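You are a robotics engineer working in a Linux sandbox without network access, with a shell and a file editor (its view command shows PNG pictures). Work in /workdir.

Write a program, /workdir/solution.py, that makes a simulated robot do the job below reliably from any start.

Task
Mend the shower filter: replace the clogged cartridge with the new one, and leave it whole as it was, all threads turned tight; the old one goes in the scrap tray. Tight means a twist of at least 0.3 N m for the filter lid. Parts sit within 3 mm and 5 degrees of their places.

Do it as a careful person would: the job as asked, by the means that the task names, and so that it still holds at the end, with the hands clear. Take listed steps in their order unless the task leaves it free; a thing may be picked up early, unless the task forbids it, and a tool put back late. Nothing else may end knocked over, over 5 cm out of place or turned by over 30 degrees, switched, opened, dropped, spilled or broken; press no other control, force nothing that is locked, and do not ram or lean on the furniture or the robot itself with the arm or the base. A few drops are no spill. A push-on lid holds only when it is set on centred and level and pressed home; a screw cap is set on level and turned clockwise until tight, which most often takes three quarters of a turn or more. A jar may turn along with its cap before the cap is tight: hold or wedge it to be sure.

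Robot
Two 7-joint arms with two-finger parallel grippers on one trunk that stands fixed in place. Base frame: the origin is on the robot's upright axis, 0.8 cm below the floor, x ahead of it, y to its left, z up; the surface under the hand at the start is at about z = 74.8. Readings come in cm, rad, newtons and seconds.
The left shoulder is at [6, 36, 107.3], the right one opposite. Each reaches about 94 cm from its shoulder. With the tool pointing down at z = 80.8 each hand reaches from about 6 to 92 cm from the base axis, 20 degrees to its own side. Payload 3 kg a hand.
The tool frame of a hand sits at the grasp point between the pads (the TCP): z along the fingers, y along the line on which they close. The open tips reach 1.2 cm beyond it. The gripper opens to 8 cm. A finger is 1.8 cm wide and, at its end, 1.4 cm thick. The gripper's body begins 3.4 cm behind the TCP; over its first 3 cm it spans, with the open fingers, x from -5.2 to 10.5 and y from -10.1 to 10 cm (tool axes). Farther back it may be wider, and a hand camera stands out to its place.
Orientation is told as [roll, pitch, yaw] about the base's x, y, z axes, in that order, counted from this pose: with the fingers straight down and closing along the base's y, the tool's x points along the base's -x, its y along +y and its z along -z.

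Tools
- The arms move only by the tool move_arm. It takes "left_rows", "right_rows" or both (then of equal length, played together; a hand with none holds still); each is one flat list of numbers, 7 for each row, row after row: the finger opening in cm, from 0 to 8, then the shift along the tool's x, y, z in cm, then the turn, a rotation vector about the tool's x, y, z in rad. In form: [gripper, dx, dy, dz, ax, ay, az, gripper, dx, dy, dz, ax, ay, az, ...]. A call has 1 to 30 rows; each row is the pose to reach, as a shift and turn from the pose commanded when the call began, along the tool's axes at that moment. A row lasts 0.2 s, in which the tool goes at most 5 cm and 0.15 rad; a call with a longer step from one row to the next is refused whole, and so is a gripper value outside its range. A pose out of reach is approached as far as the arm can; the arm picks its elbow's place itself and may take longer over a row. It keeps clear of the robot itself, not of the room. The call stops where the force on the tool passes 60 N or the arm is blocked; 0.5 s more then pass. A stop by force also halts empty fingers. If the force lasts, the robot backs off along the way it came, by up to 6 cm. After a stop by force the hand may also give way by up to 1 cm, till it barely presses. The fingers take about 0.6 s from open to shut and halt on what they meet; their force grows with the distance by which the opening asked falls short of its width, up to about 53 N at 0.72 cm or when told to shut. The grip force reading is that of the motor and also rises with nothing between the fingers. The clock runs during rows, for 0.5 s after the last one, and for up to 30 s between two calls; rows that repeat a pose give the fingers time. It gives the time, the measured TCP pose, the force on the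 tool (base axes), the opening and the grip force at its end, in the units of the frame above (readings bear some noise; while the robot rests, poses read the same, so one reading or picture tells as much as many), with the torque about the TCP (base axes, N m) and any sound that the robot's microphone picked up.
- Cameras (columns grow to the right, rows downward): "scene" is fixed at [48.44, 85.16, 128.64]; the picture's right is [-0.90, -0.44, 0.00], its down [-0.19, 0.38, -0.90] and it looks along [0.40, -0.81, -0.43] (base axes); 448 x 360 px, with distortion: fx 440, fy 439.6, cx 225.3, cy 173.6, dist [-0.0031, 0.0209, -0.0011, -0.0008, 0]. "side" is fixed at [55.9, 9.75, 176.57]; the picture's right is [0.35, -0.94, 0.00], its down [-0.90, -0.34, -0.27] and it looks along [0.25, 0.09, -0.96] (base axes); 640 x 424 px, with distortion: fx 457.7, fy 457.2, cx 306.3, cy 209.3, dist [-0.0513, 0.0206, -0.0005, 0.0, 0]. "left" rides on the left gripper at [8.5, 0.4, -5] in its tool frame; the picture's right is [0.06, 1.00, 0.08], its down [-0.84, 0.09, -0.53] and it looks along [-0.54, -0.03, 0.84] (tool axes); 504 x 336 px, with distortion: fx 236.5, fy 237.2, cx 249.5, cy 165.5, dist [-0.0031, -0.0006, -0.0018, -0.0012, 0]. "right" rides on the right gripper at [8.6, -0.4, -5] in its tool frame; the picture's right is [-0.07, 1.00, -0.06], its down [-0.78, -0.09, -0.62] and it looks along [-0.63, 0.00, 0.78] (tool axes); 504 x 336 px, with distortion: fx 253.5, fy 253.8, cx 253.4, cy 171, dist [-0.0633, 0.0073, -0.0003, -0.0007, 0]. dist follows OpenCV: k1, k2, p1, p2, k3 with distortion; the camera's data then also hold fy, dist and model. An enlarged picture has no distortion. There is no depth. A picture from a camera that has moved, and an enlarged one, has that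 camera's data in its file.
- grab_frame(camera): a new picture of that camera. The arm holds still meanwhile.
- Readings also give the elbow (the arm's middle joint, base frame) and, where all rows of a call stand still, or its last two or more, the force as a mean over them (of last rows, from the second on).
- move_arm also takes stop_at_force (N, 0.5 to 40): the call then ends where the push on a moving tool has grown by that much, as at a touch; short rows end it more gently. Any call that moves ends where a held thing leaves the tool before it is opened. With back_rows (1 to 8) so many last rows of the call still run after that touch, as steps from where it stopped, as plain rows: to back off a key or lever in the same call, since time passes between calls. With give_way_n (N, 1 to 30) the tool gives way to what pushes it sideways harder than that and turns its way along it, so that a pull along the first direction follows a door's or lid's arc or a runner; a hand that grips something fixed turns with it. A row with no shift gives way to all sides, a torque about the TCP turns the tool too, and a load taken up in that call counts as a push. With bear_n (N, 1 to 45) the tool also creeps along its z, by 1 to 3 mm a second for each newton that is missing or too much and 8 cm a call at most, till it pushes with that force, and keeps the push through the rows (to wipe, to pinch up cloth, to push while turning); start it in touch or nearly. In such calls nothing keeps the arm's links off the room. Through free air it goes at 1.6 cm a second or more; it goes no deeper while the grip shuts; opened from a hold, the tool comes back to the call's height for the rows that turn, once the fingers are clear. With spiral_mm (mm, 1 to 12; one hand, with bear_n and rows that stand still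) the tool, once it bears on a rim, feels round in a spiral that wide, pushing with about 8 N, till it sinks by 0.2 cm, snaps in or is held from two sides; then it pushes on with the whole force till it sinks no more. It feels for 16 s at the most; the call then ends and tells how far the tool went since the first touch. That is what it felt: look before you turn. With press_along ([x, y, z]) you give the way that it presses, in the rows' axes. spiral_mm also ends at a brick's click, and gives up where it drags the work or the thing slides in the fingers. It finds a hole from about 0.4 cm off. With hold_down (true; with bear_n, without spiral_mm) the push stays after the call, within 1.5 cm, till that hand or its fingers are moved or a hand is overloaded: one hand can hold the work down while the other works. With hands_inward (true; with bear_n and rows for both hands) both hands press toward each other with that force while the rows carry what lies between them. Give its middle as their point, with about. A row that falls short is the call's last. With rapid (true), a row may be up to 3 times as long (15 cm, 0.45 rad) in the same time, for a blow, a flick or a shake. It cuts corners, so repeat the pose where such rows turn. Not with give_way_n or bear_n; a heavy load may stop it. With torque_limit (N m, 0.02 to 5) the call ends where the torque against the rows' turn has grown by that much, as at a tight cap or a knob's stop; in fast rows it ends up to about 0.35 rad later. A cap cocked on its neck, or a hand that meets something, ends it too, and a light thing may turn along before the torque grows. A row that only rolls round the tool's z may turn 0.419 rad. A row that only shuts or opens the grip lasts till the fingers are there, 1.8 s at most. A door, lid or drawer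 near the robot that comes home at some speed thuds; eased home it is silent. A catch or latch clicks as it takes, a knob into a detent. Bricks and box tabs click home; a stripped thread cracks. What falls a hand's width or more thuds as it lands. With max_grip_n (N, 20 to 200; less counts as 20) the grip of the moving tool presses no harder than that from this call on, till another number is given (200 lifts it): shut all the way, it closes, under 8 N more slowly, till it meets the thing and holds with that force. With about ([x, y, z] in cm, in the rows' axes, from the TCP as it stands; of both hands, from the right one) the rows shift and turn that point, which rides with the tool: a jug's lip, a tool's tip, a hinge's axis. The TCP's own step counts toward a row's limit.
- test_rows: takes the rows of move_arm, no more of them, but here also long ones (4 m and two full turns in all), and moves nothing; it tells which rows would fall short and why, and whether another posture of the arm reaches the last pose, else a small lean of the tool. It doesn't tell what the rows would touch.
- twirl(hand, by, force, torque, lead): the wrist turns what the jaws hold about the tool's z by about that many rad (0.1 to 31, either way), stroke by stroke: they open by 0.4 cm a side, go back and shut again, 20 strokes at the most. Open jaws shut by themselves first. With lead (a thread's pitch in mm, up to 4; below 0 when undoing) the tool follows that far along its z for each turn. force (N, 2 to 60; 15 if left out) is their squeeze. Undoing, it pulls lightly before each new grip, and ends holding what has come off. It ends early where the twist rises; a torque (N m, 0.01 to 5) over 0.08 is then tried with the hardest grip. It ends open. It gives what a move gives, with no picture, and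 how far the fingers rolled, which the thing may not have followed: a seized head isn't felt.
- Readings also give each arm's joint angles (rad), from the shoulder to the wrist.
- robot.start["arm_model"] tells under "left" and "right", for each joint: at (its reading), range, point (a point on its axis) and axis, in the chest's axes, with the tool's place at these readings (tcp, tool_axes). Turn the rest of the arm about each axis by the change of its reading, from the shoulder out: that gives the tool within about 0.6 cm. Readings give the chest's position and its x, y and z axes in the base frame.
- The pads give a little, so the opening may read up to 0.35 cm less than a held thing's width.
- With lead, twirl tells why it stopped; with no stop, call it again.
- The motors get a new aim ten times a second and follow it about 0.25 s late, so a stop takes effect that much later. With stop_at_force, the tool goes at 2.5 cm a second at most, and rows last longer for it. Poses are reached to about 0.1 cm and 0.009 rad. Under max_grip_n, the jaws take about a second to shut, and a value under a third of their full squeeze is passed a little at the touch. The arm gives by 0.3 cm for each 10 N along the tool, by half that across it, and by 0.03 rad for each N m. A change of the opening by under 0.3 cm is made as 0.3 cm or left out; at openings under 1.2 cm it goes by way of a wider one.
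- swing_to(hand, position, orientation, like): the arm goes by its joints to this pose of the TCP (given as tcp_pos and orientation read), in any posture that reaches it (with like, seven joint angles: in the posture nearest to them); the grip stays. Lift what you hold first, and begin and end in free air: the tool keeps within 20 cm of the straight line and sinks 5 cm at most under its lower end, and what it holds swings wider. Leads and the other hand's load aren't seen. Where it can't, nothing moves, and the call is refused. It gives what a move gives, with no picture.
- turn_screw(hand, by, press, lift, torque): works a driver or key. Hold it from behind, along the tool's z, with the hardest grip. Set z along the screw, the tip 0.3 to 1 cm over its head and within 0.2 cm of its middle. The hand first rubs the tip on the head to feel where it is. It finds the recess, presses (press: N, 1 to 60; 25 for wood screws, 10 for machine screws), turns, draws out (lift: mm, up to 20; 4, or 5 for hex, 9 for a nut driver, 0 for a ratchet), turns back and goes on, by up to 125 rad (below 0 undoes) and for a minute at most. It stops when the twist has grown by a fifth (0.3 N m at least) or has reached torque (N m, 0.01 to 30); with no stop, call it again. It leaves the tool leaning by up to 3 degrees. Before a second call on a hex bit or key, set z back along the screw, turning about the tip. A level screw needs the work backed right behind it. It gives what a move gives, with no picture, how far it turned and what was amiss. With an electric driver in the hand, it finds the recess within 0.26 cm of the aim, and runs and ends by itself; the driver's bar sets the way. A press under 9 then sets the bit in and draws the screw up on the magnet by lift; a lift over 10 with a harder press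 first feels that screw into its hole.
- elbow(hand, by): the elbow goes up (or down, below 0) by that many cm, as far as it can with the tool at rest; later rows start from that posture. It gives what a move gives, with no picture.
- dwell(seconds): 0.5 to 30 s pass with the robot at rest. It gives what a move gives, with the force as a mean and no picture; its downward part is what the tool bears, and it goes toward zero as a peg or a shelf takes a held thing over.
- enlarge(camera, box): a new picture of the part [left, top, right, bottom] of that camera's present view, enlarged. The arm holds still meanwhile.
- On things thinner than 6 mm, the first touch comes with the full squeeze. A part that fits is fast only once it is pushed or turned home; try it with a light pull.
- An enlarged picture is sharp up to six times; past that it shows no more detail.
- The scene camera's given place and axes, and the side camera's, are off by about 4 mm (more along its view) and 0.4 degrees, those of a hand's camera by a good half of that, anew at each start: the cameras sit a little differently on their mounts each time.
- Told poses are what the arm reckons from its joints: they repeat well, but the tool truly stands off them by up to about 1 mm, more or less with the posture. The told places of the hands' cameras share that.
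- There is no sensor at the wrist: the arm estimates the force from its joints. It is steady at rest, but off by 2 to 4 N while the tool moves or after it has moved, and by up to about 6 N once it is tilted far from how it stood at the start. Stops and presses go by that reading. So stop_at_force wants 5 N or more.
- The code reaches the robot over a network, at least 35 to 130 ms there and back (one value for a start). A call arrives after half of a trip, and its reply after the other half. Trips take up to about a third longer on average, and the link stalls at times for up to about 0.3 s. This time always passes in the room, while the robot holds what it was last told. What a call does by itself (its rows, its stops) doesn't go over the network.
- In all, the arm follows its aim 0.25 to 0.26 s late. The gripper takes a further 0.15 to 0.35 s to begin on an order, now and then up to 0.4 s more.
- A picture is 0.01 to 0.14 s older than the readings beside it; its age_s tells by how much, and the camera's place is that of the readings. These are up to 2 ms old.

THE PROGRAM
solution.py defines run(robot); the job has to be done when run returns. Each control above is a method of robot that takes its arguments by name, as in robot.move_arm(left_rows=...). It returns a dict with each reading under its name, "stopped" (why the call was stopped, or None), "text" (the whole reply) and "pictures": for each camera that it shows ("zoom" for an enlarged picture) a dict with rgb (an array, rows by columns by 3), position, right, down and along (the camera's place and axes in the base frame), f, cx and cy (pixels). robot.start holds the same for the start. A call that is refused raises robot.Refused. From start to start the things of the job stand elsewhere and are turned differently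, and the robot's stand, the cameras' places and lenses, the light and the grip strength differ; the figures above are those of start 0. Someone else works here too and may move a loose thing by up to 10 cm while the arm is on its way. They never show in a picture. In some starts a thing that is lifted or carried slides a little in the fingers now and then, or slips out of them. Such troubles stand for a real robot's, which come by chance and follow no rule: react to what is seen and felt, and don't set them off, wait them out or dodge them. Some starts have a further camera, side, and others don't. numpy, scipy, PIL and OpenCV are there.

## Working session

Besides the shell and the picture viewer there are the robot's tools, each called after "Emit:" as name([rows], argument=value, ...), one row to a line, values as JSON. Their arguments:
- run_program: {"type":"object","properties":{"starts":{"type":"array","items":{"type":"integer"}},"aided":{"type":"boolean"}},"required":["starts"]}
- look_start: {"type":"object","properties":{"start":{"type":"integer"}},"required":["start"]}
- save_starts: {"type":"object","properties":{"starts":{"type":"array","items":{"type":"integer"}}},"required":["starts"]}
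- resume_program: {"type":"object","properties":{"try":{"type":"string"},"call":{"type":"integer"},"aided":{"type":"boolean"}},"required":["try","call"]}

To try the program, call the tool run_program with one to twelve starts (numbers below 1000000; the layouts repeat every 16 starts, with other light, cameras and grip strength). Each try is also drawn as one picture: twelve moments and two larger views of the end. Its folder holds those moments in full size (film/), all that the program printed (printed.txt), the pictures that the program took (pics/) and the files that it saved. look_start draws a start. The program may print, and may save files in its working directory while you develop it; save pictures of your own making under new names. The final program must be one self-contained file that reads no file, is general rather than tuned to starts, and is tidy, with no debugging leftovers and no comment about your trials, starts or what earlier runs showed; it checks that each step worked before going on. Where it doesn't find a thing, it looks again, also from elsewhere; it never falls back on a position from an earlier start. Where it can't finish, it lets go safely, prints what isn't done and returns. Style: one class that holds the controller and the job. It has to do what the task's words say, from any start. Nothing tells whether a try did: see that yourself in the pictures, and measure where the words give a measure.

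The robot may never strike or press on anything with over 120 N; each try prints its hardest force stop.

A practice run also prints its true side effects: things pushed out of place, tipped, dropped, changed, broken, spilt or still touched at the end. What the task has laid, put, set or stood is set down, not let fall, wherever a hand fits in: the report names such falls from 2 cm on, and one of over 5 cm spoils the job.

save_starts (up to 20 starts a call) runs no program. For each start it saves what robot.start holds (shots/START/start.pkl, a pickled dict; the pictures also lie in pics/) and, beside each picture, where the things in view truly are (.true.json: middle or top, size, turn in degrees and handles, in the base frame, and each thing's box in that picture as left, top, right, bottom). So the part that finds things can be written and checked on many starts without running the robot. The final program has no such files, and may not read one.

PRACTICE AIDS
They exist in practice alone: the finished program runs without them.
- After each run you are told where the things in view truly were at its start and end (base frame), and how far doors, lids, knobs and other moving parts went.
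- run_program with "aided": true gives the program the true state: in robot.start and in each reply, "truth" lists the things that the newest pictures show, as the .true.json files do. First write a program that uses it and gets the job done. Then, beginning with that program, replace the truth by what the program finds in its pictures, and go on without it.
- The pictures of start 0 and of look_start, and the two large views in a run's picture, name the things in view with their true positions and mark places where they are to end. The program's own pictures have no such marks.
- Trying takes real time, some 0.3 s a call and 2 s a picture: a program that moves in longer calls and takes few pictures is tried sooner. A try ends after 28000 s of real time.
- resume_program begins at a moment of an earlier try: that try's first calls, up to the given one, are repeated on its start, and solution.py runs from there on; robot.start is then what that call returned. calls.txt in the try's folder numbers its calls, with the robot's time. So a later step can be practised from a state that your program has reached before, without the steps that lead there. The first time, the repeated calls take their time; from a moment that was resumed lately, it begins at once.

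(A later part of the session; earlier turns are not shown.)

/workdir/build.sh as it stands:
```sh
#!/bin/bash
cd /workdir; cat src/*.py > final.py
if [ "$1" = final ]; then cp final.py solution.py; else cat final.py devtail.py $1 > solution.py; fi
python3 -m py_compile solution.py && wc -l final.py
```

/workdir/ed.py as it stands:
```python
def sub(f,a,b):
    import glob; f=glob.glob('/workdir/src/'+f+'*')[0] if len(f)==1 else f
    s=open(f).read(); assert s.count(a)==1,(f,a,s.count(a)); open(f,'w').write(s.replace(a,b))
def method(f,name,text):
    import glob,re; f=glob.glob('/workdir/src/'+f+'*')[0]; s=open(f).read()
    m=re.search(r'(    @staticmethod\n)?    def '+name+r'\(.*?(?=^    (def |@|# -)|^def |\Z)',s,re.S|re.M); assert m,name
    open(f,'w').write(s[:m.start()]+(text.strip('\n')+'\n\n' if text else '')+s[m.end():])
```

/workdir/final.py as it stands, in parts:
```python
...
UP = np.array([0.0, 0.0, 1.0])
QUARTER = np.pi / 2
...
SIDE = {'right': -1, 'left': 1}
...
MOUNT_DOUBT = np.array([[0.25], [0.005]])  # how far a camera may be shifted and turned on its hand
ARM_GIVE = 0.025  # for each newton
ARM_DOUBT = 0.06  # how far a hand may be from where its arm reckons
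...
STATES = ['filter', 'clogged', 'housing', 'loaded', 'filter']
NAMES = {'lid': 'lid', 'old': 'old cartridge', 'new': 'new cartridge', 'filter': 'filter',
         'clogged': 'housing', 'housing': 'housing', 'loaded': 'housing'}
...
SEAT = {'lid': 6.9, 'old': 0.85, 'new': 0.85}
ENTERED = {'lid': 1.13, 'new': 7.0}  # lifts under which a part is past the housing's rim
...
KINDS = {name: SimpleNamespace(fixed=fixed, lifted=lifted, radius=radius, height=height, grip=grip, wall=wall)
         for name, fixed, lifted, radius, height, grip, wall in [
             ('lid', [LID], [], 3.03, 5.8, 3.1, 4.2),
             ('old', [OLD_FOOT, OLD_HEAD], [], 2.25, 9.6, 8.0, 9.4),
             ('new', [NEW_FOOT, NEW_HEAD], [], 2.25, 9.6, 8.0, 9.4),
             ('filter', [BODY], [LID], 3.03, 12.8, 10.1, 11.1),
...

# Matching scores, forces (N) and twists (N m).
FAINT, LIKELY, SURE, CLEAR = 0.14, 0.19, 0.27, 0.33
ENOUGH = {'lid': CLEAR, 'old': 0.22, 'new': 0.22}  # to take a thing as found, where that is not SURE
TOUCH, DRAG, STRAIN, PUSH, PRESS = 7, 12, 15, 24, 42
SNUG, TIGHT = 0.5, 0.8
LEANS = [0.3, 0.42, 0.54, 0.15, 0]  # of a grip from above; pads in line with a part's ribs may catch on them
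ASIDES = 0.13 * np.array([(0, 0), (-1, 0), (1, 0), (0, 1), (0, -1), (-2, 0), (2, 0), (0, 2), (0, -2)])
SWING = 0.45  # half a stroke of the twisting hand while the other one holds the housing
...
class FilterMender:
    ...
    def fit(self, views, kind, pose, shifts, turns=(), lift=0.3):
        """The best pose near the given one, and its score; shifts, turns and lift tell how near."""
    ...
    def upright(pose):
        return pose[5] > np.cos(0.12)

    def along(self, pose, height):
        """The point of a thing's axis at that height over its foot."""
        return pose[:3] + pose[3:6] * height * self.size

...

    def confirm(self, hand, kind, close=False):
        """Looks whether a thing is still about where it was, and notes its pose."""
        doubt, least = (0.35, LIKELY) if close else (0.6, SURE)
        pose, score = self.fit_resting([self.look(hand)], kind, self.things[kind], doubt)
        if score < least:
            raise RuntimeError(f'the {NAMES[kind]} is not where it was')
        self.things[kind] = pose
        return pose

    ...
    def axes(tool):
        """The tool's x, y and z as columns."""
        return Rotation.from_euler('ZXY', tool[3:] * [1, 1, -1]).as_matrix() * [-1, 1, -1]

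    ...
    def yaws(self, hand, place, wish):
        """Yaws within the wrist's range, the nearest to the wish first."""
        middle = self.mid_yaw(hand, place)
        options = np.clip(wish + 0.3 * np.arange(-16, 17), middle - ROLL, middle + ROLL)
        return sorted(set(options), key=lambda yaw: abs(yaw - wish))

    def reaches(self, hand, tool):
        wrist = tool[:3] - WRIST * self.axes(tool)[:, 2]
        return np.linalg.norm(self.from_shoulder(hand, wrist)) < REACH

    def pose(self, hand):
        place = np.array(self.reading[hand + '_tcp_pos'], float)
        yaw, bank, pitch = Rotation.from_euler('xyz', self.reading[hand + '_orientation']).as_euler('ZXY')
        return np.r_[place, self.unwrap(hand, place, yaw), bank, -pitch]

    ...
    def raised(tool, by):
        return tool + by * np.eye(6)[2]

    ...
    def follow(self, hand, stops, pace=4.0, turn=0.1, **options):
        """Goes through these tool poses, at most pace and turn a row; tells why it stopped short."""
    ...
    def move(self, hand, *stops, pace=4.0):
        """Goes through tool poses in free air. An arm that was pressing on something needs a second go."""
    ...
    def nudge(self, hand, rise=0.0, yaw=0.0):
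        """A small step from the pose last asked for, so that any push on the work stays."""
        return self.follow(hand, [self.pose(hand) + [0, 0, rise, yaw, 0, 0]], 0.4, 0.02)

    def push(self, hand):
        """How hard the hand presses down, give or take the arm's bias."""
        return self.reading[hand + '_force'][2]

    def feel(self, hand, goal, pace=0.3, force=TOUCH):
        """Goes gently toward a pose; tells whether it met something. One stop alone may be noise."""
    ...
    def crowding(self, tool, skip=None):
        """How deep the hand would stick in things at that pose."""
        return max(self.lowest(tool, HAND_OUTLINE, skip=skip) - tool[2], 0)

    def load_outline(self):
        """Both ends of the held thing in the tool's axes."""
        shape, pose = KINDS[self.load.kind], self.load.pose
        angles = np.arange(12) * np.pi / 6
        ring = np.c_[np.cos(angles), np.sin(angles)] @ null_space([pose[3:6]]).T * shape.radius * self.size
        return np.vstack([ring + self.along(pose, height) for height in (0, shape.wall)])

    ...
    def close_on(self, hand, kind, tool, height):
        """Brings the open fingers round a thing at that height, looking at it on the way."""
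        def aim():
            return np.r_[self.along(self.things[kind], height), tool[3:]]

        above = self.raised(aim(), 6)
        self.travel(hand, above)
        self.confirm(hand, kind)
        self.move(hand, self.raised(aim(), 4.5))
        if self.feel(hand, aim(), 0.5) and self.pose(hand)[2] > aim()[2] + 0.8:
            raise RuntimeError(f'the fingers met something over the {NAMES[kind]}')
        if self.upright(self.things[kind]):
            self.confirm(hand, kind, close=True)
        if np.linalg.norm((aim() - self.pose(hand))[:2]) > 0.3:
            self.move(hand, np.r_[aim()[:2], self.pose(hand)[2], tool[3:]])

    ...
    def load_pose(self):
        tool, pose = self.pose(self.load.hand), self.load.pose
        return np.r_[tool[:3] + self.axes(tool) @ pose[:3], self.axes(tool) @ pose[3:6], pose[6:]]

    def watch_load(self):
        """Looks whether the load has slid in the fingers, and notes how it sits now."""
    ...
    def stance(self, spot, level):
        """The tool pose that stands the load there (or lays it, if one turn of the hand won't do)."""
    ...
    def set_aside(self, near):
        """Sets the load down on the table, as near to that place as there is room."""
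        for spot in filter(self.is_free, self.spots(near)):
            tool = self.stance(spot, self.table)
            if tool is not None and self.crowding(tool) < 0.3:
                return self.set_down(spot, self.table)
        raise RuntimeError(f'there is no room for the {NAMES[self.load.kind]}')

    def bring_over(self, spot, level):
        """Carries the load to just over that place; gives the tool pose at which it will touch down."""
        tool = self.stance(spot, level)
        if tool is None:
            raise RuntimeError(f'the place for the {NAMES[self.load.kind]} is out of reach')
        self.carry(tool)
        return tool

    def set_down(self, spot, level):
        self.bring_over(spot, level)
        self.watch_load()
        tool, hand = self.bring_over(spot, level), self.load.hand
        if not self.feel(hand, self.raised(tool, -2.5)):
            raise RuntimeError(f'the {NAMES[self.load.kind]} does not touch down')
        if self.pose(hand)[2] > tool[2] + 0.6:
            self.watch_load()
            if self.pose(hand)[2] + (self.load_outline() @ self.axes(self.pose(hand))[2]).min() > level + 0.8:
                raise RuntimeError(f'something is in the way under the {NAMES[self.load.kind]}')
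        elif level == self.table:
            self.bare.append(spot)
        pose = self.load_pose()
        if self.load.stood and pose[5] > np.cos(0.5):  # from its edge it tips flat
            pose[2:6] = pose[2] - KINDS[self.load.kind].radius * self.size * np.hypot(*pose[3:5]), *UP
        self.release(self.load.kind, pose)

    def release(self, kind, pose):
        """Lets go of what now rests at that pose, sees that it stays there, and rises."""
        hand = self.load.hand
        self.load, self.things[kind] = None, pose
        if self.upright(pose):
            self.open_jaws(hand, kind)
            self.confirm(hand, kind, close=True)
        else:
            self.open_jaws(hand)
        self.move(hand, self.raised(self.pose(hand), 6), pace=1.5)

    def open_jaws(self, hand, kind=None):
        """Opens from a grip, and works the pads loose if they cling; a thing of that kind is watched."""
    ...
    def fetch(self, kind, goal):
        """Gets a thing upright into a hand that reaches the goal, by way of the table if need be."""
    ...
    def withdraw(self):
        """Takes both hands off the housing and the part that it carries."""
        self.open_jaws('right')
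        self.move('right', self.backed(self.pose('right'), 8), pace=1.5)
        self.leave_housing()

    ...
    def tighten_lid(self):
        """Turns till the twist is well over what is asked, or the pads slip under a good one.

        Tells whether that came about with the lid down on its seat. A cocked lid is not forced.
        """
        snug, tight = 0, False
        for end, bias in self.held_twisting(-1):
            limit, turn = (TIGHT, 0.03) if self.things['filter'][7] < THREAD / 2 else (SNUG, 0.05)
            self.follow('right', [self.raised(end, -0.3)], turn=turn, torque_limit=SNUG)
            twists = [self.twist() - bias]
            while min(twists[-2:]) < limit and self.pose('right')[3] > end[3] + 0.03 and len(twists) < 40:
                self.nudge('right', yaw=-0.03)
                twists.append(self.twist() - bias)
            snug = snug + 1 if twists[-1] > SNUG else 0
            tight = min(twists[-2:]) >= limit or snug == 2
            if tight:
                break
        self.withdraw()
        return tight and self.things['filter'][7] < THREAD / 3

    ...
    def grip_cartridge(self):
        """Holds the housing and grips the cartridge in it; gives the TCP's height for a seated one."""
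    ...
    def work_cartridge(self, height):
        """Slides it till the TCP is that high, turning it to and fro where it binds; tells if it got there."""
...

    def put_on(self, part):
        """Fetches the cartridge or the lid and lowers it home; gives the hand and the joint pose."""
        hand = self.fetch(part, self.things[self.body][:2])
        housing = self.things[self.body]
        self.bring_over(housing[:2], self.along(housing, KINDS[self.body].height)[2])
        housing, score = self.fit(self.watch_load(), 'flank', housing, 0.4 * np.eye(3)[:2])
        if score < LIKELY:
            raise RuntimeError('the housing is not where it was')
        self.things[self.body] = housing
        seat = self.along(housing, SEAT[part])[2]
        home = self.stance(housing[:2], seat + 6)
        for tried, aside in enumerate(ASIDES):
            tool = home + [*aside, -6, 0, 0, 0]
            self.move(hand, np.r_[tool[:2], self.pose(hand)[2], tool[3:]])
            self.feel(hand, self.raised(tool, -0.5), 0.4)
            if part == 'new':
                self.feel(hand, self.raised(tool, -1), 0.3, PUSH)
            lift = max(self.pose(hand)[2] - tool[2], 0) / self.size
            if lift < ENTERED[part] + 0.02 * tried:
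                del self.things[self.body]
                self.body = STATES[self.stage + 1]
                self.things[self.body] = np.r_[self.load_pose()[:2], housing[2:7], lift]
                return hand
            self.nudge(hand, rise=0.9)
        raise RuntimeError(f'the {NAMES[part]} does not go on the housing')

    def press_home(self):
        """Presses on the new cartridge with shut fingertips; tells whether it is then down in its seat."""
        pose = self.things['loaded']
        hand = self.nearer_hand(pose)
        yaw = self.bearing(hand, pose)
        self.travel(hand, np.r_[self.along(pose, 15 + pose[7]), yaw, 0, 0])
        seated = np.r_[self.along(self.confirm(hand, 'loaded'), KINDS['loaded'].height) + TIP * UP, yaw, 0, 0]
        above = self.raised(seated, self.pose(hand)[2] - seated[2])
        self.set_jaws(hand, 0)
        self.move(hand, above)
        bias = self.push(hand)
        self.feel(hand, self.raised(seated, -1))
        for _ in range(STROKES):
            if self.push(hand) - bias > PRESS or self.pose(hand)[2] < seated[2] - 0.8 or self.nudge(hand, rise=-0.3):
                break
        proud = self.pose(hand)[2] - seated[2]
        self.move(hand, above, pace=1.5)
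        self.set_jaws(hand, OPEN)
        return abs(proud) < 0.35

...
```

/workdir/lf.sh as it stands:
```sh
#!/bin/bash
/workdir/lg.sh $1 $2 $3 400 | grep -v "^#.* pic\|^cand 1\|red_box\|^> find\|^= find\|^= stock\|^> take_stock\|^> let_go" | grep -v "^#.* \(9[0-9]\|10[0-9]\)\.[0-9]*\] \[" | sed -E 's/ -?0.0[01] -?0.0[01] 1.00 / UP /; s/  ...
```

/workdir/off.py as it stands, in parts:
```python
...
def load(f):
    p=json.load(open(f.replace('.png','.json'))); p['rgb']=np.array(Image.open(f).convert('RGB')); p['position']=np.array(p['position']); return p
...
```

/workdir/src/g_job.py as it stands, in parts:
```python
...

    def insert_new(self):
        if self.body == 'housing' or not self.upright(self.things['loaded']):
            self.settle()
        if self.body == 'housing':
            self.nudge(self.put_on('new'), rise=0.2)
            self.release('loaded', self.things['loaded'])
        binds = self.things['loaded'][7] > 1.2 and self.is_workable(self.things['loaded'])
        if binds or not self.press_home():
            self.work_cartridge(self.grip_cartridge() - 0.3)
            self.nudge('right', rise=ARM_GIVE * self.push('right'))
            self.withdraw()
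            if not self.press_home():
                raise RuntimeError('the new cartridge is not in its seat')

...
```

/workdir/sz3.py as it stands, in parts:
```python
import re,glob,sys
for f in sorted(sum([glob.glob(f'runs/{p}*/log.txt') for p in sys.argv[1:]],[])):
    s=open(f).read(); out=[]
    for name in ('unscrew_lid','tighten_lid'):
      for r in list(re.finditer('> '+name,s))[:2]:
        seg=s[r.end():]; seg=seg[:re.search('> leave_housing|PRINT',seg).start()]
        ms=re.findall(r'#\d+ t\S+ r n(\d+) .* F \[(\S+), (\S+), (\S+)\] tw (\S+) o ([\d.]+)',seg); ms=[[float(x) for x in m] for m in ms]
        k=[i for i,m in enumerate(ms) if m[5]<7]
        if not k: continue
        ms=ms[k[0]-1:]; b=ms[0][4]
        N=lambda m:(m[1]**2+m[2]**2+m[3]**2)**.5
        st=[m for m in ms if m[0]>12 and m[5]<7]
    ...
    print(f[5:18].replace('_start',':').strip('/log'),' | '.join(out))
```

View /workdir/v/a.png

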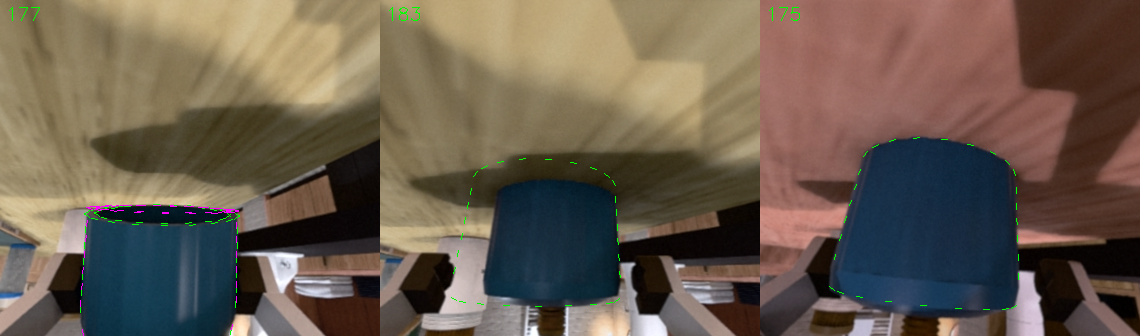

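```bash
cd /workdir && cat > e17.py <<'E'
from ed import *
sub('e',"""        pose = self.load_pose()
        if self.load.stood and pose[5] > np.cos(0.5):  # from its edge it tips flat
            pose[2:6] = pose[2] - KINDS[self.load.kind].radius * self.size * np.hypot(*pose[3:5]), *UP
        self.release(self.load.kind, pose)
""","""        kind, pose = self.load.kind, self.load_pose()
        if self.load.stood and pose[5] > np.cos(0.5) and not self.upright(pose):  # from its edge it rocks flat
            self.release(kind, np.r_[spot, level, UP, pose[6:]], ROUGH)
        else:
            self.release(kind, pose)
""")
sub('e',"def release(self, kind, pose):","def release(self, kind, pose, doubt=CLOSE):")
sub('e',"""            self.open_jaws(hand, kind)
            self.confirm(hand, kind, close=True)""","""            self.open_jaws(hand, kind)
            self.confirm(hand, kind, doubt)""")
sub('e',"self.confirm(hand, kind, close=True)","self.confirm(hand, kind, CLOSE)")
sub('c',"def confirm(self, hand, kind, close=False):","def confirm(self, hand, kind, doubt=ABOUT):")
sub('c',"        doubt, least = (0.35, LIKELY) if close else (0.6, SURE)\n","")
sub('c',"if score < least:","if score < (LIKELY if doubt == CLOSE else SURE):")
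sub('a',"# Matching scores, forces","# How well a place is known.\nCLOSE, ABOUT, ROUGH = 0.35, 0.6, 0.9\n\n# Matching scores, forces")
sub('g',"""            self.work_cartridge(self.grip_cartridge() - 0.3)
            self.nudge('right', rise=ARM_GIVE * self.push('right'))
            self.withdraw()
""","""            self.work_new_in()
""")
sub('g',"""    def insert_new(self""","""    def work_new_in(self):
        seated = self.grip_cartridge()
        self.work_cartridge(seated - 0.3)
        self.nudge('right', rise=ARM_GIVE * self.push('right'))
        self.things['loaded'][7] = max(self.pose('right')[2] - seated, 0) / self.size
        self.withdraw()

    def insert_new(self""")
sub('a',"ARM_GIVE = 0.025","ARM_GIVE = 0.035")
E
python3 e17.py && ./build.sh && for r in 120 126 132; do grep -A400 "> insert_new" runs/057_start$r/log.txt | grep -B3 -m1 "= work_cart" | cut -c1-120; done;  grep -A22 "> press_home" runs/057_start126/log.txt | tail -20 | cut -c1-130; python3 sz3.py 057; python3 sz4.py 057
```

```text
1182 final.py
  #297 t673.5 r n19 [66.33, -0.14, 82.34] [0.009, -0.599, 1.546] F [0.7, 1.8, 14.1] tw -0.88 o 3.93 
  #298 t674.5 r n2 [66.34, -0.12, 82.34] [0.009, -0.599, 1.55] F [-2.9, -0.3, 27.0] tw -0.72 o 3.93 
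  #299 t678.9 r n19 [66.38, -0.02, 82.37] [0.009, -0.604, 1.55] F [-2.7, 1.0, 25.5] tw -0.85 o 3.93 
 = work_cartridge False
  #315 t718.5 r n19 [63.81, -0.14, 82.84] [0.002, -0.604, 1.541] F [0.4, 2.5, 17.5] tw -0.75 o 4.26 
  #316 t719.6 r n2 [63.84, -0.12, 82.84] [0.002, -0.606, 1.546] F [-3.7, 2.6, 27.9] tw -0.65 o 4.26 
  #317 t724.0 r n19 [63.84, -0.18, 82.84] [0.0, -0.604, 1.539] F [-4.9, 1.3, 27.7] tw -1.03 o 4.26 
 = work_cartridge False
  #353 t791.6 r n19 [65.23, -0.16, 84.08] [-0.004, -0.611, 1.538] F [-3.0, 1.5, 19.4] tw -0.83 o 4.39 
  #354 t792.8 r n2 [65.23, -0.15, 84.08] [-0.003, -0.613, 1.546] F [-6.1, 0.4, 29.8] tw -0.44 o 4.39 
  #355 t797.1 r n19 [65.3, -0.2, 84.08] [-0.009, -0.609, 1.543] F [-5.5, 0.0, 33.3] tw -0.61 o 4.39 
 = work_cartridge False
  = fit_resting loaded ([63.69 -0.20 73.70 0.00 0.00 1.00 0.94 0.62],0.52) truth@345 [63.7, -0.2] foot 73.7 tilt 0 yaw -69.0 | par
  #346 t796.5 r n3 [63.63, -0.19, 88.45] [-0.004, -0.003, 0.558] F [1.1, -1.5, -2.2] tw -0.06 o 0.0 
  #347 t797.4 r n1 [63.72, -0.24, 88.45] [0.004, 0.002, 0.558] F [0.7, -0.9, -1.1] tw -0.07 o 0.0 
  #348 t800.8 r n16 [63.73, -0.15, 85.26] [0.0, -0.002, 0.553] F [0.0, 0.0, -0.2] tw -0.02 o 0.0 stopped in row 14 (right hand): t
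  #349 t802.2 r n8 [63.78, -0.12, 85.26] [0.0, -0.002, 0.553] F [-1.0, -0.6, -0.1] tw -0.04 o 0.0 stopped in row 4 (right hand): t
  #350 t803.1 r n1 [63.76, -0.17, 85.26] [0.0, -0.004, 0.553] F [-1.2, -0.9, 4.7] tw 0.01 o 0.0 
  #351 t804.0 r n1 [63.83, -0.1, 85.25] [0.0, -0.005, 0.553] F [-0.8, -1.7, 9.3] tw -0.01 o 0.0 
  #352 t804.9 r n1 [63.86, -0.08, 85.24] [0.0, -0.007, 0.553] F [-2.2, -2.8, 14.7] tw -0.02 o 0.0 
  #353 t805.7 r n1 [63.91, -0.02, 85.26] [0.0, -0.009, 0.553] F [-2.7, -2.5, 19.9] tw -0.07 o 0.0 
  #354 t806.5 r n1 [63.92, -0.01, 85.26] [0.0, -0.01, 0.553] F [-3.0, -3.5, 24.6] tw -0.05 o 0.0 
  #355 t807.4 r n1 [64.02, 0.06, 85.24] [0.0, -0.012, 0.553] F [-3.2, -2.4, 29.4] tw -0.08 o 0.0 
  #356 t808.2 r n1 [64.07, 0.1, 85.24] [0.0, -0.012, 0.553] F [-4.6, -3.8, 34.5] tw -0.08 o 0.0 
  #357 t809.0 r n1 [64.11, 0.12, 85.08] [0.001, -0.014, 0.554] F [-4.8, -3.6, 37.8] tw -0.08 o 0.0 
  #358 t809.9 r n1 [64.11, 0.15, 84.82] [0.002, -0.012, 0.553] F [-4.7, -2.8, 37.8] tw -0.06 o 0.0 
  #359 t810.7 r n1 [64.14, 0.17, 84.73] [0.0, -0.016, 0.553] F [-2.7, -2.1, 41.3] tw -0.04 o 0.0 
  #360 t811.9 r n3 [63.35, -0.48, 85.99] [0.002, 0.014, 0.553] F [1.5, 0.5, -0.8] tw 0.03 o 0.0 
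  #361 t813.0 r n2 [63.57, -0.23, 88.52] [0.0, 0.002, 0.562] F [1.0, -0.7, -1.0] tw -0.03 o 0.0 
  #362 t814.8 r n3 [63.59, -0.23, 88.53] [0.0, 0.002, 0.562] F [1.0, -0.9, -1.0] tw -0.02 o 8.02 
 = press_home True
> close_filter
057:120 t n18 tw 1.90 Fopen 4 Flat 5
057:126 t n24 tw 0.73 Fopen 4 Flat 7
057:132 t n21 tw 0.94 Fopen 4 Flat 11
057:136 t n18 tw 1.15 Fopen 5 Flat 6
057_start120 proud 1.03 seen 0.87 0.36 true 0.77 err 0.08 -0.05 tilt 0 shift 0.2 -0.2 turn lid -69 hous -3
057_start126 proud 1.27 seen 1.12 0.37 true 1.19 err -0.01 -0.05 tilt 1 shift 0.0 -0.2 turn lid -69 hous -60
057_start132 proud 0.94 seen 0.94 0.39 true 1.00 err 0.01 -0.09 tilt 0 shift 0.0 0.1 turn lid -68 hous -7
057_start136 proud 0.90 seen 0.81 0.42 true 0.77 err 0.04 -0.07 tilt 1 shift -0.1 -0.2 turn lid -69 hous -6
```

```bash
cd /workdir && n=$(grep -n "> put_on lid" runs/057_start126/log.txt | tail -1 | cut -d: -f1);  sed -n "$((n+22)),$((n+90))p" runs/057_start126/log.txt | sed -E 's/stopped in row ([0-9]+) \([a-z]+ hand\): the (force|torque).*/S\1/; s/, / /g; s/^ +//; s/ 0.00 0.00 1.00 / UP /; s/ t[0-9.]+ / /' | grep -v pic | cut -c1-110
```

```text
#392 r n15 [63.66 -0.38 84.21] [0.005 -0.295 0.353] F [2.0 0.2 1.0] tw 0.04 o 5.74 S13
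#393 r n9 [63.57 -0.3 84.25] [0.005 -0.295 0.354] F [1.0 0.2 1.4] tw 0.05 o 5.74 S3
#394 r n3 [63.53 -0.36 85.1] [0.003 -0.293 0.354] F [-0.1 0.1 -1.5] tw -0.00 o 5.74 
#395 r n1 [63.52 -0.34 85.03] [-0.004 -0.298 0.356] F [0.4 0.0 -1.4] tw -0.00 o 5.74 
#396 r n7 [63.52 -0.3 84.26] [-0.002 -0.3 0.356] F [0.9 0.8 1.3] tw -0.00 o 5.74 S5
#397 r n9 [63.48 -0.39 84.22] [0.003 -0.3 0.353] F [0.3 0.8 2.1] tw -0.04 o 5.74 S4
#398 r n3 [63.42 -0.38 85.19] [0.002 -0.298 0.354] F [-0.4 -0.4 -1.0] tw -0.03 o 5.74 
#399 r n1 [63.73 -0.34 85.13] [-0.005 -0.292 0.356] F [-0.1 0.2 -1.7] tw 0.01 o 5.74 
#400 r n7 [63.74 -0.3 84.26] [-0.004 -0.295 0.356] F [0.6 0.3 -1.0] tw 0.03 o 5.74 S5
#401 r n9 [63.83 -0.35 84.2] [0.005 -0.298 0.352] F [1.5 0.5 0.2] tw 0.01 o 5.74 S4
#402 r n3 [63.8 -0.35 85.1] [0.005 -0.297 0.353] F [1.0 1.1 -2.7] tw -0.04 o 5.74 
#403 r n1 [63.64 -0.16 85.16] [-0.002 -0.291 0.356] F [1.2 2.1 -2.4] tw -0.08 o 5.74 
#404 r n7 [63.65 -0.26 84.22] [0.004 -0.297 0.353] F [0.7 1.8 -0.5] tw -0.02 o 5.74 S5
#405 r n9 [63.54 -0.15 84.27] [0.0 -0.291 0.348] F [-0.2 2.6 -0.1] tw -0.06 o 5.74 S4
#406 r n3 [63.55 -0.24 85.03] [-0.002 -0.291 0.346] F [0.5 2.0 -3.1] tw -0.11 o 5.74 
#407 r n1 [63.67 -0.47 85.15] [-0.002 -0.292 0.356] F [0.2 1.5 -2.8] tw -0.14 o 5.74 
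#408 r n7 [63.68 -0.36 84.26] [0.0 -0.304 0.354] F [-0.6 1.0 -0.9] tw -0.16 o 5.74 S5
#409 r n9 [63.68 -0.48 84.25] [0.003 -0.302 0.354] F [-0.1 0.6 -1.2] tw -0.14 o 5.74 S4
#410 r n3 [63.61 -0.45 85.1] [-0.004 -0.295 0.356] F [-1.0 0.3 -4.0] tw -0.11 o 5.74 
#411 r n1 [63.35 -0.33 85.15] [-0.004 -0.297 0.356] F [-0.5 -0.1 -4.2] tw -0.11 o 5.74 
#412 r n7 [63.42 -0.3 84.24] [0.01 -0.3 0.353] F [-1.2 0.4 -1.9] tw -0.11 o 5.74 S5
#413 r n9 [63.43 -0.29 84.25] [0.005 -0.293 0.354] F [-0.8 0.3 -1.0] tw -0.10 o 5.74 S4
#414 r n3 [63.37 -0.36 85.12] [0.003 -0.293 0.354] F [0.4 -0.3 -3.5] tw -0.03 o 5.74 
#415 r n1 [63.83 -0.31 85.13] [0.005 -0.293 0.354] F [-0.6 -1.2 -2.9] tw 0.04 o 5.74 
#416 r n7 [63.9 -0.22 84.27] [0.004 -0.302 0.345] F [-0.3 -0.2 -1.2] tw -0.03 o 5.74 S5
#417 r n9 [63.94 -0.31 84.27] [-0.002 -0.297 0.356] F [0.2 -1.4 -0.5] tw 0.02 o 5.74 S4
#418 r n3 [63.83 -0.27 85.09] [-0.003 -0.297 0.356] F [-1.2 -1.3 -2.3] tw -0.04 o 5.74 
#419 r n1 [63.61 -0.09 85.11] [-0.003 -0.297 0.356] F [-0.8 -0.9 -1.1] tw -0.01 o 5.74 
#420 r n7 [63.68 -0.03 84.24] [0.005 -0.297 0.353] F [-1.2 -1.0 0.8] tw -0.03 o 5.74 S5
#421 r n9 [63.63 -0.08 84.26] [0.0 -0.291 0.354] F [-1.0 -1.3 0.0] tw -0.11 o 5.74 S4
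#422 r n3 [63.63 -0.11 85.07] [-0.001 -0.291 0.354] F [-2.0 -0.8 -2.9] tw -0.05 o 5.74 
#423 r n1 [63.59 -0.58 85.16] [0.0 -0.291 0.354] F [-0.9 -0.1 -1.8] tw -0.03 o 5.74 
#424 r n7 [63.68 -0.47 84.27] [0.003 -0.297 0.354] F [-0.9 0.6 0.2] tw 0.01 o 5.74 S5
#425 r n9 [63.61 -0.58 84.25] [0.007 -0.295 0.346] F [-0.5 -0.1 -1.5] tw -0.04 o 5.74 S4
#426 r n24 [63.59 -0.44 84.24] [0.014 -0.302 -0.855] F [0.7 0.3 2.6] tw -0.10 o 5.74 
#427 r n1 [63.63 -0.58 84.25] [0.009 -0.298 -0.852] F [1.3 0.5 2.4] tw -0.04 o 5.74 
> release filter [63.47 -0.59 73.65 UP 0.94 1.27]
#428 r n3 [63.6 -0.56 84.26] [0.009 -0.298 -0.85] F [1.5 0.3 -1.1] tw -0.06 o 8.02 
= fit filter ([63.53 -0.53 73.69 UP 0.94 1.15],0.37) truth@429 [63.5 -0.5] foot 73.7 tilt 0 yaw -129.0 | part@
= fit_resting filter ([63.53 -0.53 73.72 UP 0.94 1.12],0.37) truth@430 [63.5 -0.5] foot 73.7 tilt 0 yaw -129.0
#431 r n4 [63.67 -0.74 89.99] [-0.003 -0.293 -0.846] F [1.0 -0.6 -2.6] tw -0.09 o 8.02 
> tighten_lid
> hold_housing
#432 r n18 [61.79 -30.93 104.72] [0.002 -0.002 -0.007] F [1.3 1.9 -0.6] tw -0.07 o 8.02 
#433 l n24 [63.24 12.94 97.86] [0.002 1.098 1.206] F [0.8 2.9 4.1] tw 0.11 o 7.98 
#434 l n13 [63.59 7.59 78.67] [-0.037 1.431 1.536] F [-0.3 2.0 3.2] tw 0.08 o 7.98 
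= fit_resting filter ([63.48 -0.54 73.65 UP 0.94 1.22],0.38) truth@435 [63.5 -0.5] foot 73.7 tilt 0 yaw -129.0
#436 l n1 [63.46 4.95 78.73] [0.019 1.428 1.592] F [1.9 3.2 4.0] tw 0.18 o 7.98 
#437 l n10 [63.42 -0.04 78.63] [0.021 1.426 1.593] F [-0.4 3.3 3.1] tw 0.05 o 7.98 
#438 l n3 [63.45 0.0 78.64] [0.021 1.428 1.587] F [0.4 2.2 2.7] tw 0.12 o 5.43 
#439 r n24 [64.99 -11.68 97.84] [-0.002 -0.704 1.552] F [-0.7 0.2 2.3] tw 0.04 o 8.02 
#440 r n9 [65.98 -5.66 88.33] [0.0 -0.922 2.019] F [0.9 0.2 2.1] tw 0.07 o 8.02 
#441 r n14 [63.42 -0.75 83.95] [0.003 -0.919 2.016] F [0.1 1.1 1.4] tw 0.17 o 8.02 
#442 r n3 [63.49 -0.77 84.0] [0.004 -0.918 2.016] F [1.2 2.0 1.6] tw 0.17 o 5.7 
#443 r n19 [63.29 -0.78 83.93] [0.004 -0.918 1.119] F [1.6 1.6 6.0] tw 0.05 o 5.7 
#444 r n3 [63.29 -0.79 83.94] [0.004 -0.918 1.119] F [0.7 0.8 1.6] tw -0.01 o 8.02 
#445 r n10 [63.57 -0.65 83.6] [-0.012 -0.92 2.033] F [0.0 0.9 3.1] tw 0.07 o 8.02 
#446 r n3 [63.55 -0.66 83.61] [-0.01 -0.92 2.031] F [-0.5 0.5 2.6] tw 0.05 o 5.7 
#447 r n19 [63.37 -0.74 83.56] [-0.002 -0.92 1.118] F [-0.6 1.6 1.7] tw -0.01 o 5.7 
#448 r n3 [63.37 -0.74 83.56] [-0.002 -0.92 1.118] F [-0.6 2.1 1.5] tw -0.01 o 8.02 
#449 r n10 [63.57 -0.72 83.81] [0.009 -0.921 2.021] F [1.1 1.4 1.9] tw 0.11 o 8.02 
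#450 r n3 [63.52 -0.71 83.81] [0.005 -0.923 2.021] F [0.9 1.2 1.9] tw 0.10 o 5.7 
#451 r n19 [63.35 -0.72 83.75] [0.003 -0.921 1.114] F [-3.2 1.4 7.3] tw -0.00 o 5.7 
#452 r n3 [63.33 -0.75 83.75] [0.005 -0.921 1.112] F [-1.3 0.9 1.6] tw -0.01 o 8.02 
#453 r n10 [63.57 -0.71 83.53] [-0.002 -0.911 2.026] F [-0.3 0.0 2.0] tw 0.12 o 8.02 
#454 r n3 [63.55 -0.73 83.54] [-0.002 -0.911 2.025] F [-1.1 -0.7 2.4] tw 0.07 o 5.7 
```

```bash
cd /workdir && for r in 120 126; do grep -B12 "> withdraw" runs/057_start$r/log.txt | tail -13 | sed -E 's/stopped in row ([0-9]+) \([a-z]+ hand\): the (force|torque).*/S\1/; s/, / /g; s/^ +//; s/ 0.00 0.00 1.00 / UP /; s/ t[0-9.]+ / /' | cut -c1-110; done
```

```text
#465 r n10 [66.57 -0.57 82.37] [0.0 -0.92 2.026] F [2.1 0.8 1.1] tw -0.19 o 8.0 
#466 r n3 [66.53 -0.54 82.38] [0.002 -0.92 2.019] F [0.7 1.0 3.2] tw -0.16 o 5.43 
#467 r n24 [66.4 -0.53 82.34] [0.006 -0.92 1.323] F [3.4 0.8 10.3] tw 0.00 o 5.43 
#468 r n8 [66.35 -0.55 82.33] [0.002 -0.923 1.124] F [4.0 -1.5 13.9] tw -0.08 o 5.42 
#469 r n3 [66.36 -0.47 81.85] [-0.002 -0.92 1.121] F [2.7 -0.2 2.2] tw -0.11 o 8.0 
#470 r n10 [66.48 -0.57 82.31] [0.001 -0.914 2.019] F [3.8 2.0 0.0] tw 0.03 o 8.0 
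#471 r n3 [66.48 -0.53 82.3] [0.002 -0.916 2.019] F [3.4 2.7 0.8] tw 0.03 o 5.43 
#472 r n24 [66.41 -0.57 82.26] [0.004 -0.918 1.971] F [2.8 1.1 0.1] tw 0.06 o 5.43 S4
#473 r n2 [66.38 -0.58 82.26] [0.002 -0.918 1.956] F [2.9 1.4 0.2] tw 0.43 o 5.43 
#474 r n2 [66.37 -0.58 82.26] [0.004 -0.918 1.939] F [3.3 1.3 0.0] tw 0.75 o 5.43 
#475 r n2 [66.3 -0.58 82.28] [0.003 -0.92 1.924] F [1.7 3.4 -0.4] tw 1.47 o 5.43 
#476 r n2 [66.28 -0.55 82.28] [0.004 -0.92 1.908] F [1.8 2.9 1.9] tw 1.87 o 5.43 
> withdraw
#537 r n3 [63.35 -0.7 82.39] [0.0 -0.92 1.128] F [-1.1 0.2 1.6] tw 0.13 o 7.98 
#538 r n9 [63.5 -0.69 82.99] [0.0 -0.916 2.014] F [-0.8 -0.1 2.1] tw 0.11 o 7.98 
#539 r n3 [63.51 -0.69 83.0] [0.0 -0.918 2.012] F [-0.4 0.0 2.0] tw 0.10 o 5.7 
#540 r n24 [63.39 -0.74 82.95] [0.002 -0.918 1.302] F [-0.7 2.2 6.7] tw 0.06 o 5.7 
#541 r n7 [63.35 -0.73 82.95] [0.002 -0.923 1.124] F [-1.3 -1.7 12.9] tw -0.09 o 5.7 
#542 r n3 [63.35 -0.75 82.95] [0.004 -0.925 1.122] F [-0.6 0.1 2.6] tw -0.12 o 8.02 
#543 r n10 [63.55 -0.63 82.5] [0.002 -0.916 2.016] F [1.1 2.4 3.1] tw 0.08 o 8.02 
#544 r n3 [63.51 -0.68 82.52] [0.003 -0.92 2.014] F [-1.5 2.1 3.6] tw 0.11 o 5.7 
#545 r n24 [63.39 -0.74 82.5] [0.007 -0.92 1.588] F [-2.0 -0.5 2.9] tw 0.04 o 5.7 S16
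#546 r n2 [63.37 -0.72 82.5] [0.006 -0.92 1.576] F [0.7 -0.8 2.2] tw 0.48 o 5.7 
#547 r n2 [63.36 -0.73 82.5] [0.007 -0.921 1.559] F [-0.6 0.2 2.4] tw 0.88 o 5.7 
#548 r n2 [63.38 -0.72 82.5] [0.009 -0.92 1.531] F [-0.7 -2.1 2.7] tw 0.90 o 5.7 
> withdraw
```

```bash
cd /workdir && cat > e18.py <<'E'
from ed import *
sub('a',"ASIDES = 0.13 * np.array([(0, 0), (-1, 0), (1, 0), (0, 1), (0, -1), (-2, 0), (2, 0), (0, 2), (0, -2)])",
 "ASIDES = 0.16 * np.array([(0, 0), (-1, 0), (1, 0), (0, 1), (0, -1), (0, 0)])  # where a part is tried on the rim")
sub('a',"SNUG, TIGHT = 0.5, 0.8","SNUG, TIGHT = 0.5, 0.7")
sub('f',"self.nudge('right', yaw=-0.03)","self.nudge('right', yaw=-0.02)")
method('f','put_on','''
    def put_on(self, part):
        """Fetches the cartridge or the lid and lowers it as far as it will go; gives the hand."""
        hand = self.fetch(part, self.things[self.body][:2])
        housing = self.things[self.body]
        self.bring_over(housing[:2], self.along(housing, KINDS[self.body].height)[2])
        housing, score = self.fit(self.watch_load(), 'flank', housing, 0.4 * np.eye(3)[:2])
        if score < LIKELY:
            raise RuntimeError('the housing is not where it was')
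        self.things[self.body] = housing
        seated = self.raised(self.stance(housing[:2], self.along(housing, SEAT[part])[2] + 6), -6)
        for aside in ASIDES:
            tool, above = seated + np.pad(aside, (0, 4)), self.raised(self.pose(hand), 0.9)
            self.move(hand, above, np.r_[tool[:2], above[2], tool[3:]], pace=0.4)
            self.feel(hand, self.raised(tool, -0.5), 0.4)
            if part == 'new':
                self.feel(hand, self.raised(tool, -1), 0.3, PUSH)
            lift = max(self.pose(hand)[2] - tool[2], 0) / self.size
            if lift < ENTERED[part]:
                break
        if lift > ENTERED[part] + 0.4:
            raise RuntimeError(f'the {NAMES[part]} does not go on the housing')
        del self.things[self.body]
        self.body = STATES[self.stage + 1]
        self.things[self.body] = np.r_[self.load_pose()[:2], housing[2:7], lift]
        return hand
''')
sub('f',"""            if self.push(hand) - bias > PRESS or self.pose(hand)[2] < seated[2] - 0.8 or self.nudge(hand, rise=-0.3):
                break
        proud = self.pose(hand)[2] - seated[2]
""","""            proud = self.pose(hand)[2] - seated[2]
            if self.push(hand) - bias > PRESS or proud < -0.8 or self.follow(hand, [self.raised(seated, proud - 0.3)]):
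                break
""")
sub('a',"15, 24, 42","15, 24, 45")
E
python3 e18.py && ./build.sh && grep -n "def stance" -A16 final.py | head -5
```

```text
1182 final.py
739:    def stance(self, spot, level):
740-        """The tool pose that stands the load there (or lays it, if one turn of the hand won't do)."""
741-        load = self.load
742-        lean = np.arctan2(-load.pose[3], -load.pose[5])
743-        least, most, slack = (-1.0, 0.55, 0.45) if load.kind == 'lid' else (-QUARTER, QUARTER, 0.15)
```

```bash
cd /workdir && cat > e19.py <<'E'
from ed import *
method('e','stance','''
    def stances(self, spot, level):
        """The tool poses that stand the load there (or lay it, if one turn of the hand won't do)."""
        load = self.load
        lean = np.arctan2(-load.pose[3], -load.pose[5])
        least, most, slack = (-1.0, 0.55, 0.45) if load.kind == 'lid' else (-QUARTER, QUARTER, 0.15)
        lean = np.clip(lean + QUARTER * (lean < least - slack), least, most)  # or the hand meets the table
        for yaw in self.yaws(load.hand, spot, self.pose(load.hand)[3] if load.stood else SIDE[load.hand] * QUARTER):
            tool = np.array([0, 0, 0, yaw, 0, lean])
            outline = self.load_outline() @ self.axes(tool).T
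            tool[:3] = np.r_[spot - outline[:, :2].mean(0), level - outline[:, 2].min()]
            if self.reaches(load.hand, tool):
                yield tool

    def stance(self, spot, level):
        tool = min(self.stances(spot, level), key=self.crowding, default=None)
        if tool is None:
            raise RuntimeError(f'the place for the {NAMES[self.load.kind]} is out of reach')
        return tool
''')
sub('e',"""            tool = self.stance(spot, self.table)
            if tool is not None and self.crowding(tool) < 0.3:
""","""            if any(self.crowding(tool) < 0.3 for tool in self.stances(spot, self.table)):
""")
sub('e',"""        tool = self.stance(spot, level)
        if tool is None:
            raise RuntimeError(f'the place for the {NAMES[self.load.kind]} is out of reach')
        self.carry""","""        tool = self.stance(spot, level)
        self.carry""")
E
python3 e19.py && ./build.sh
```

```text
1183 final.py
```

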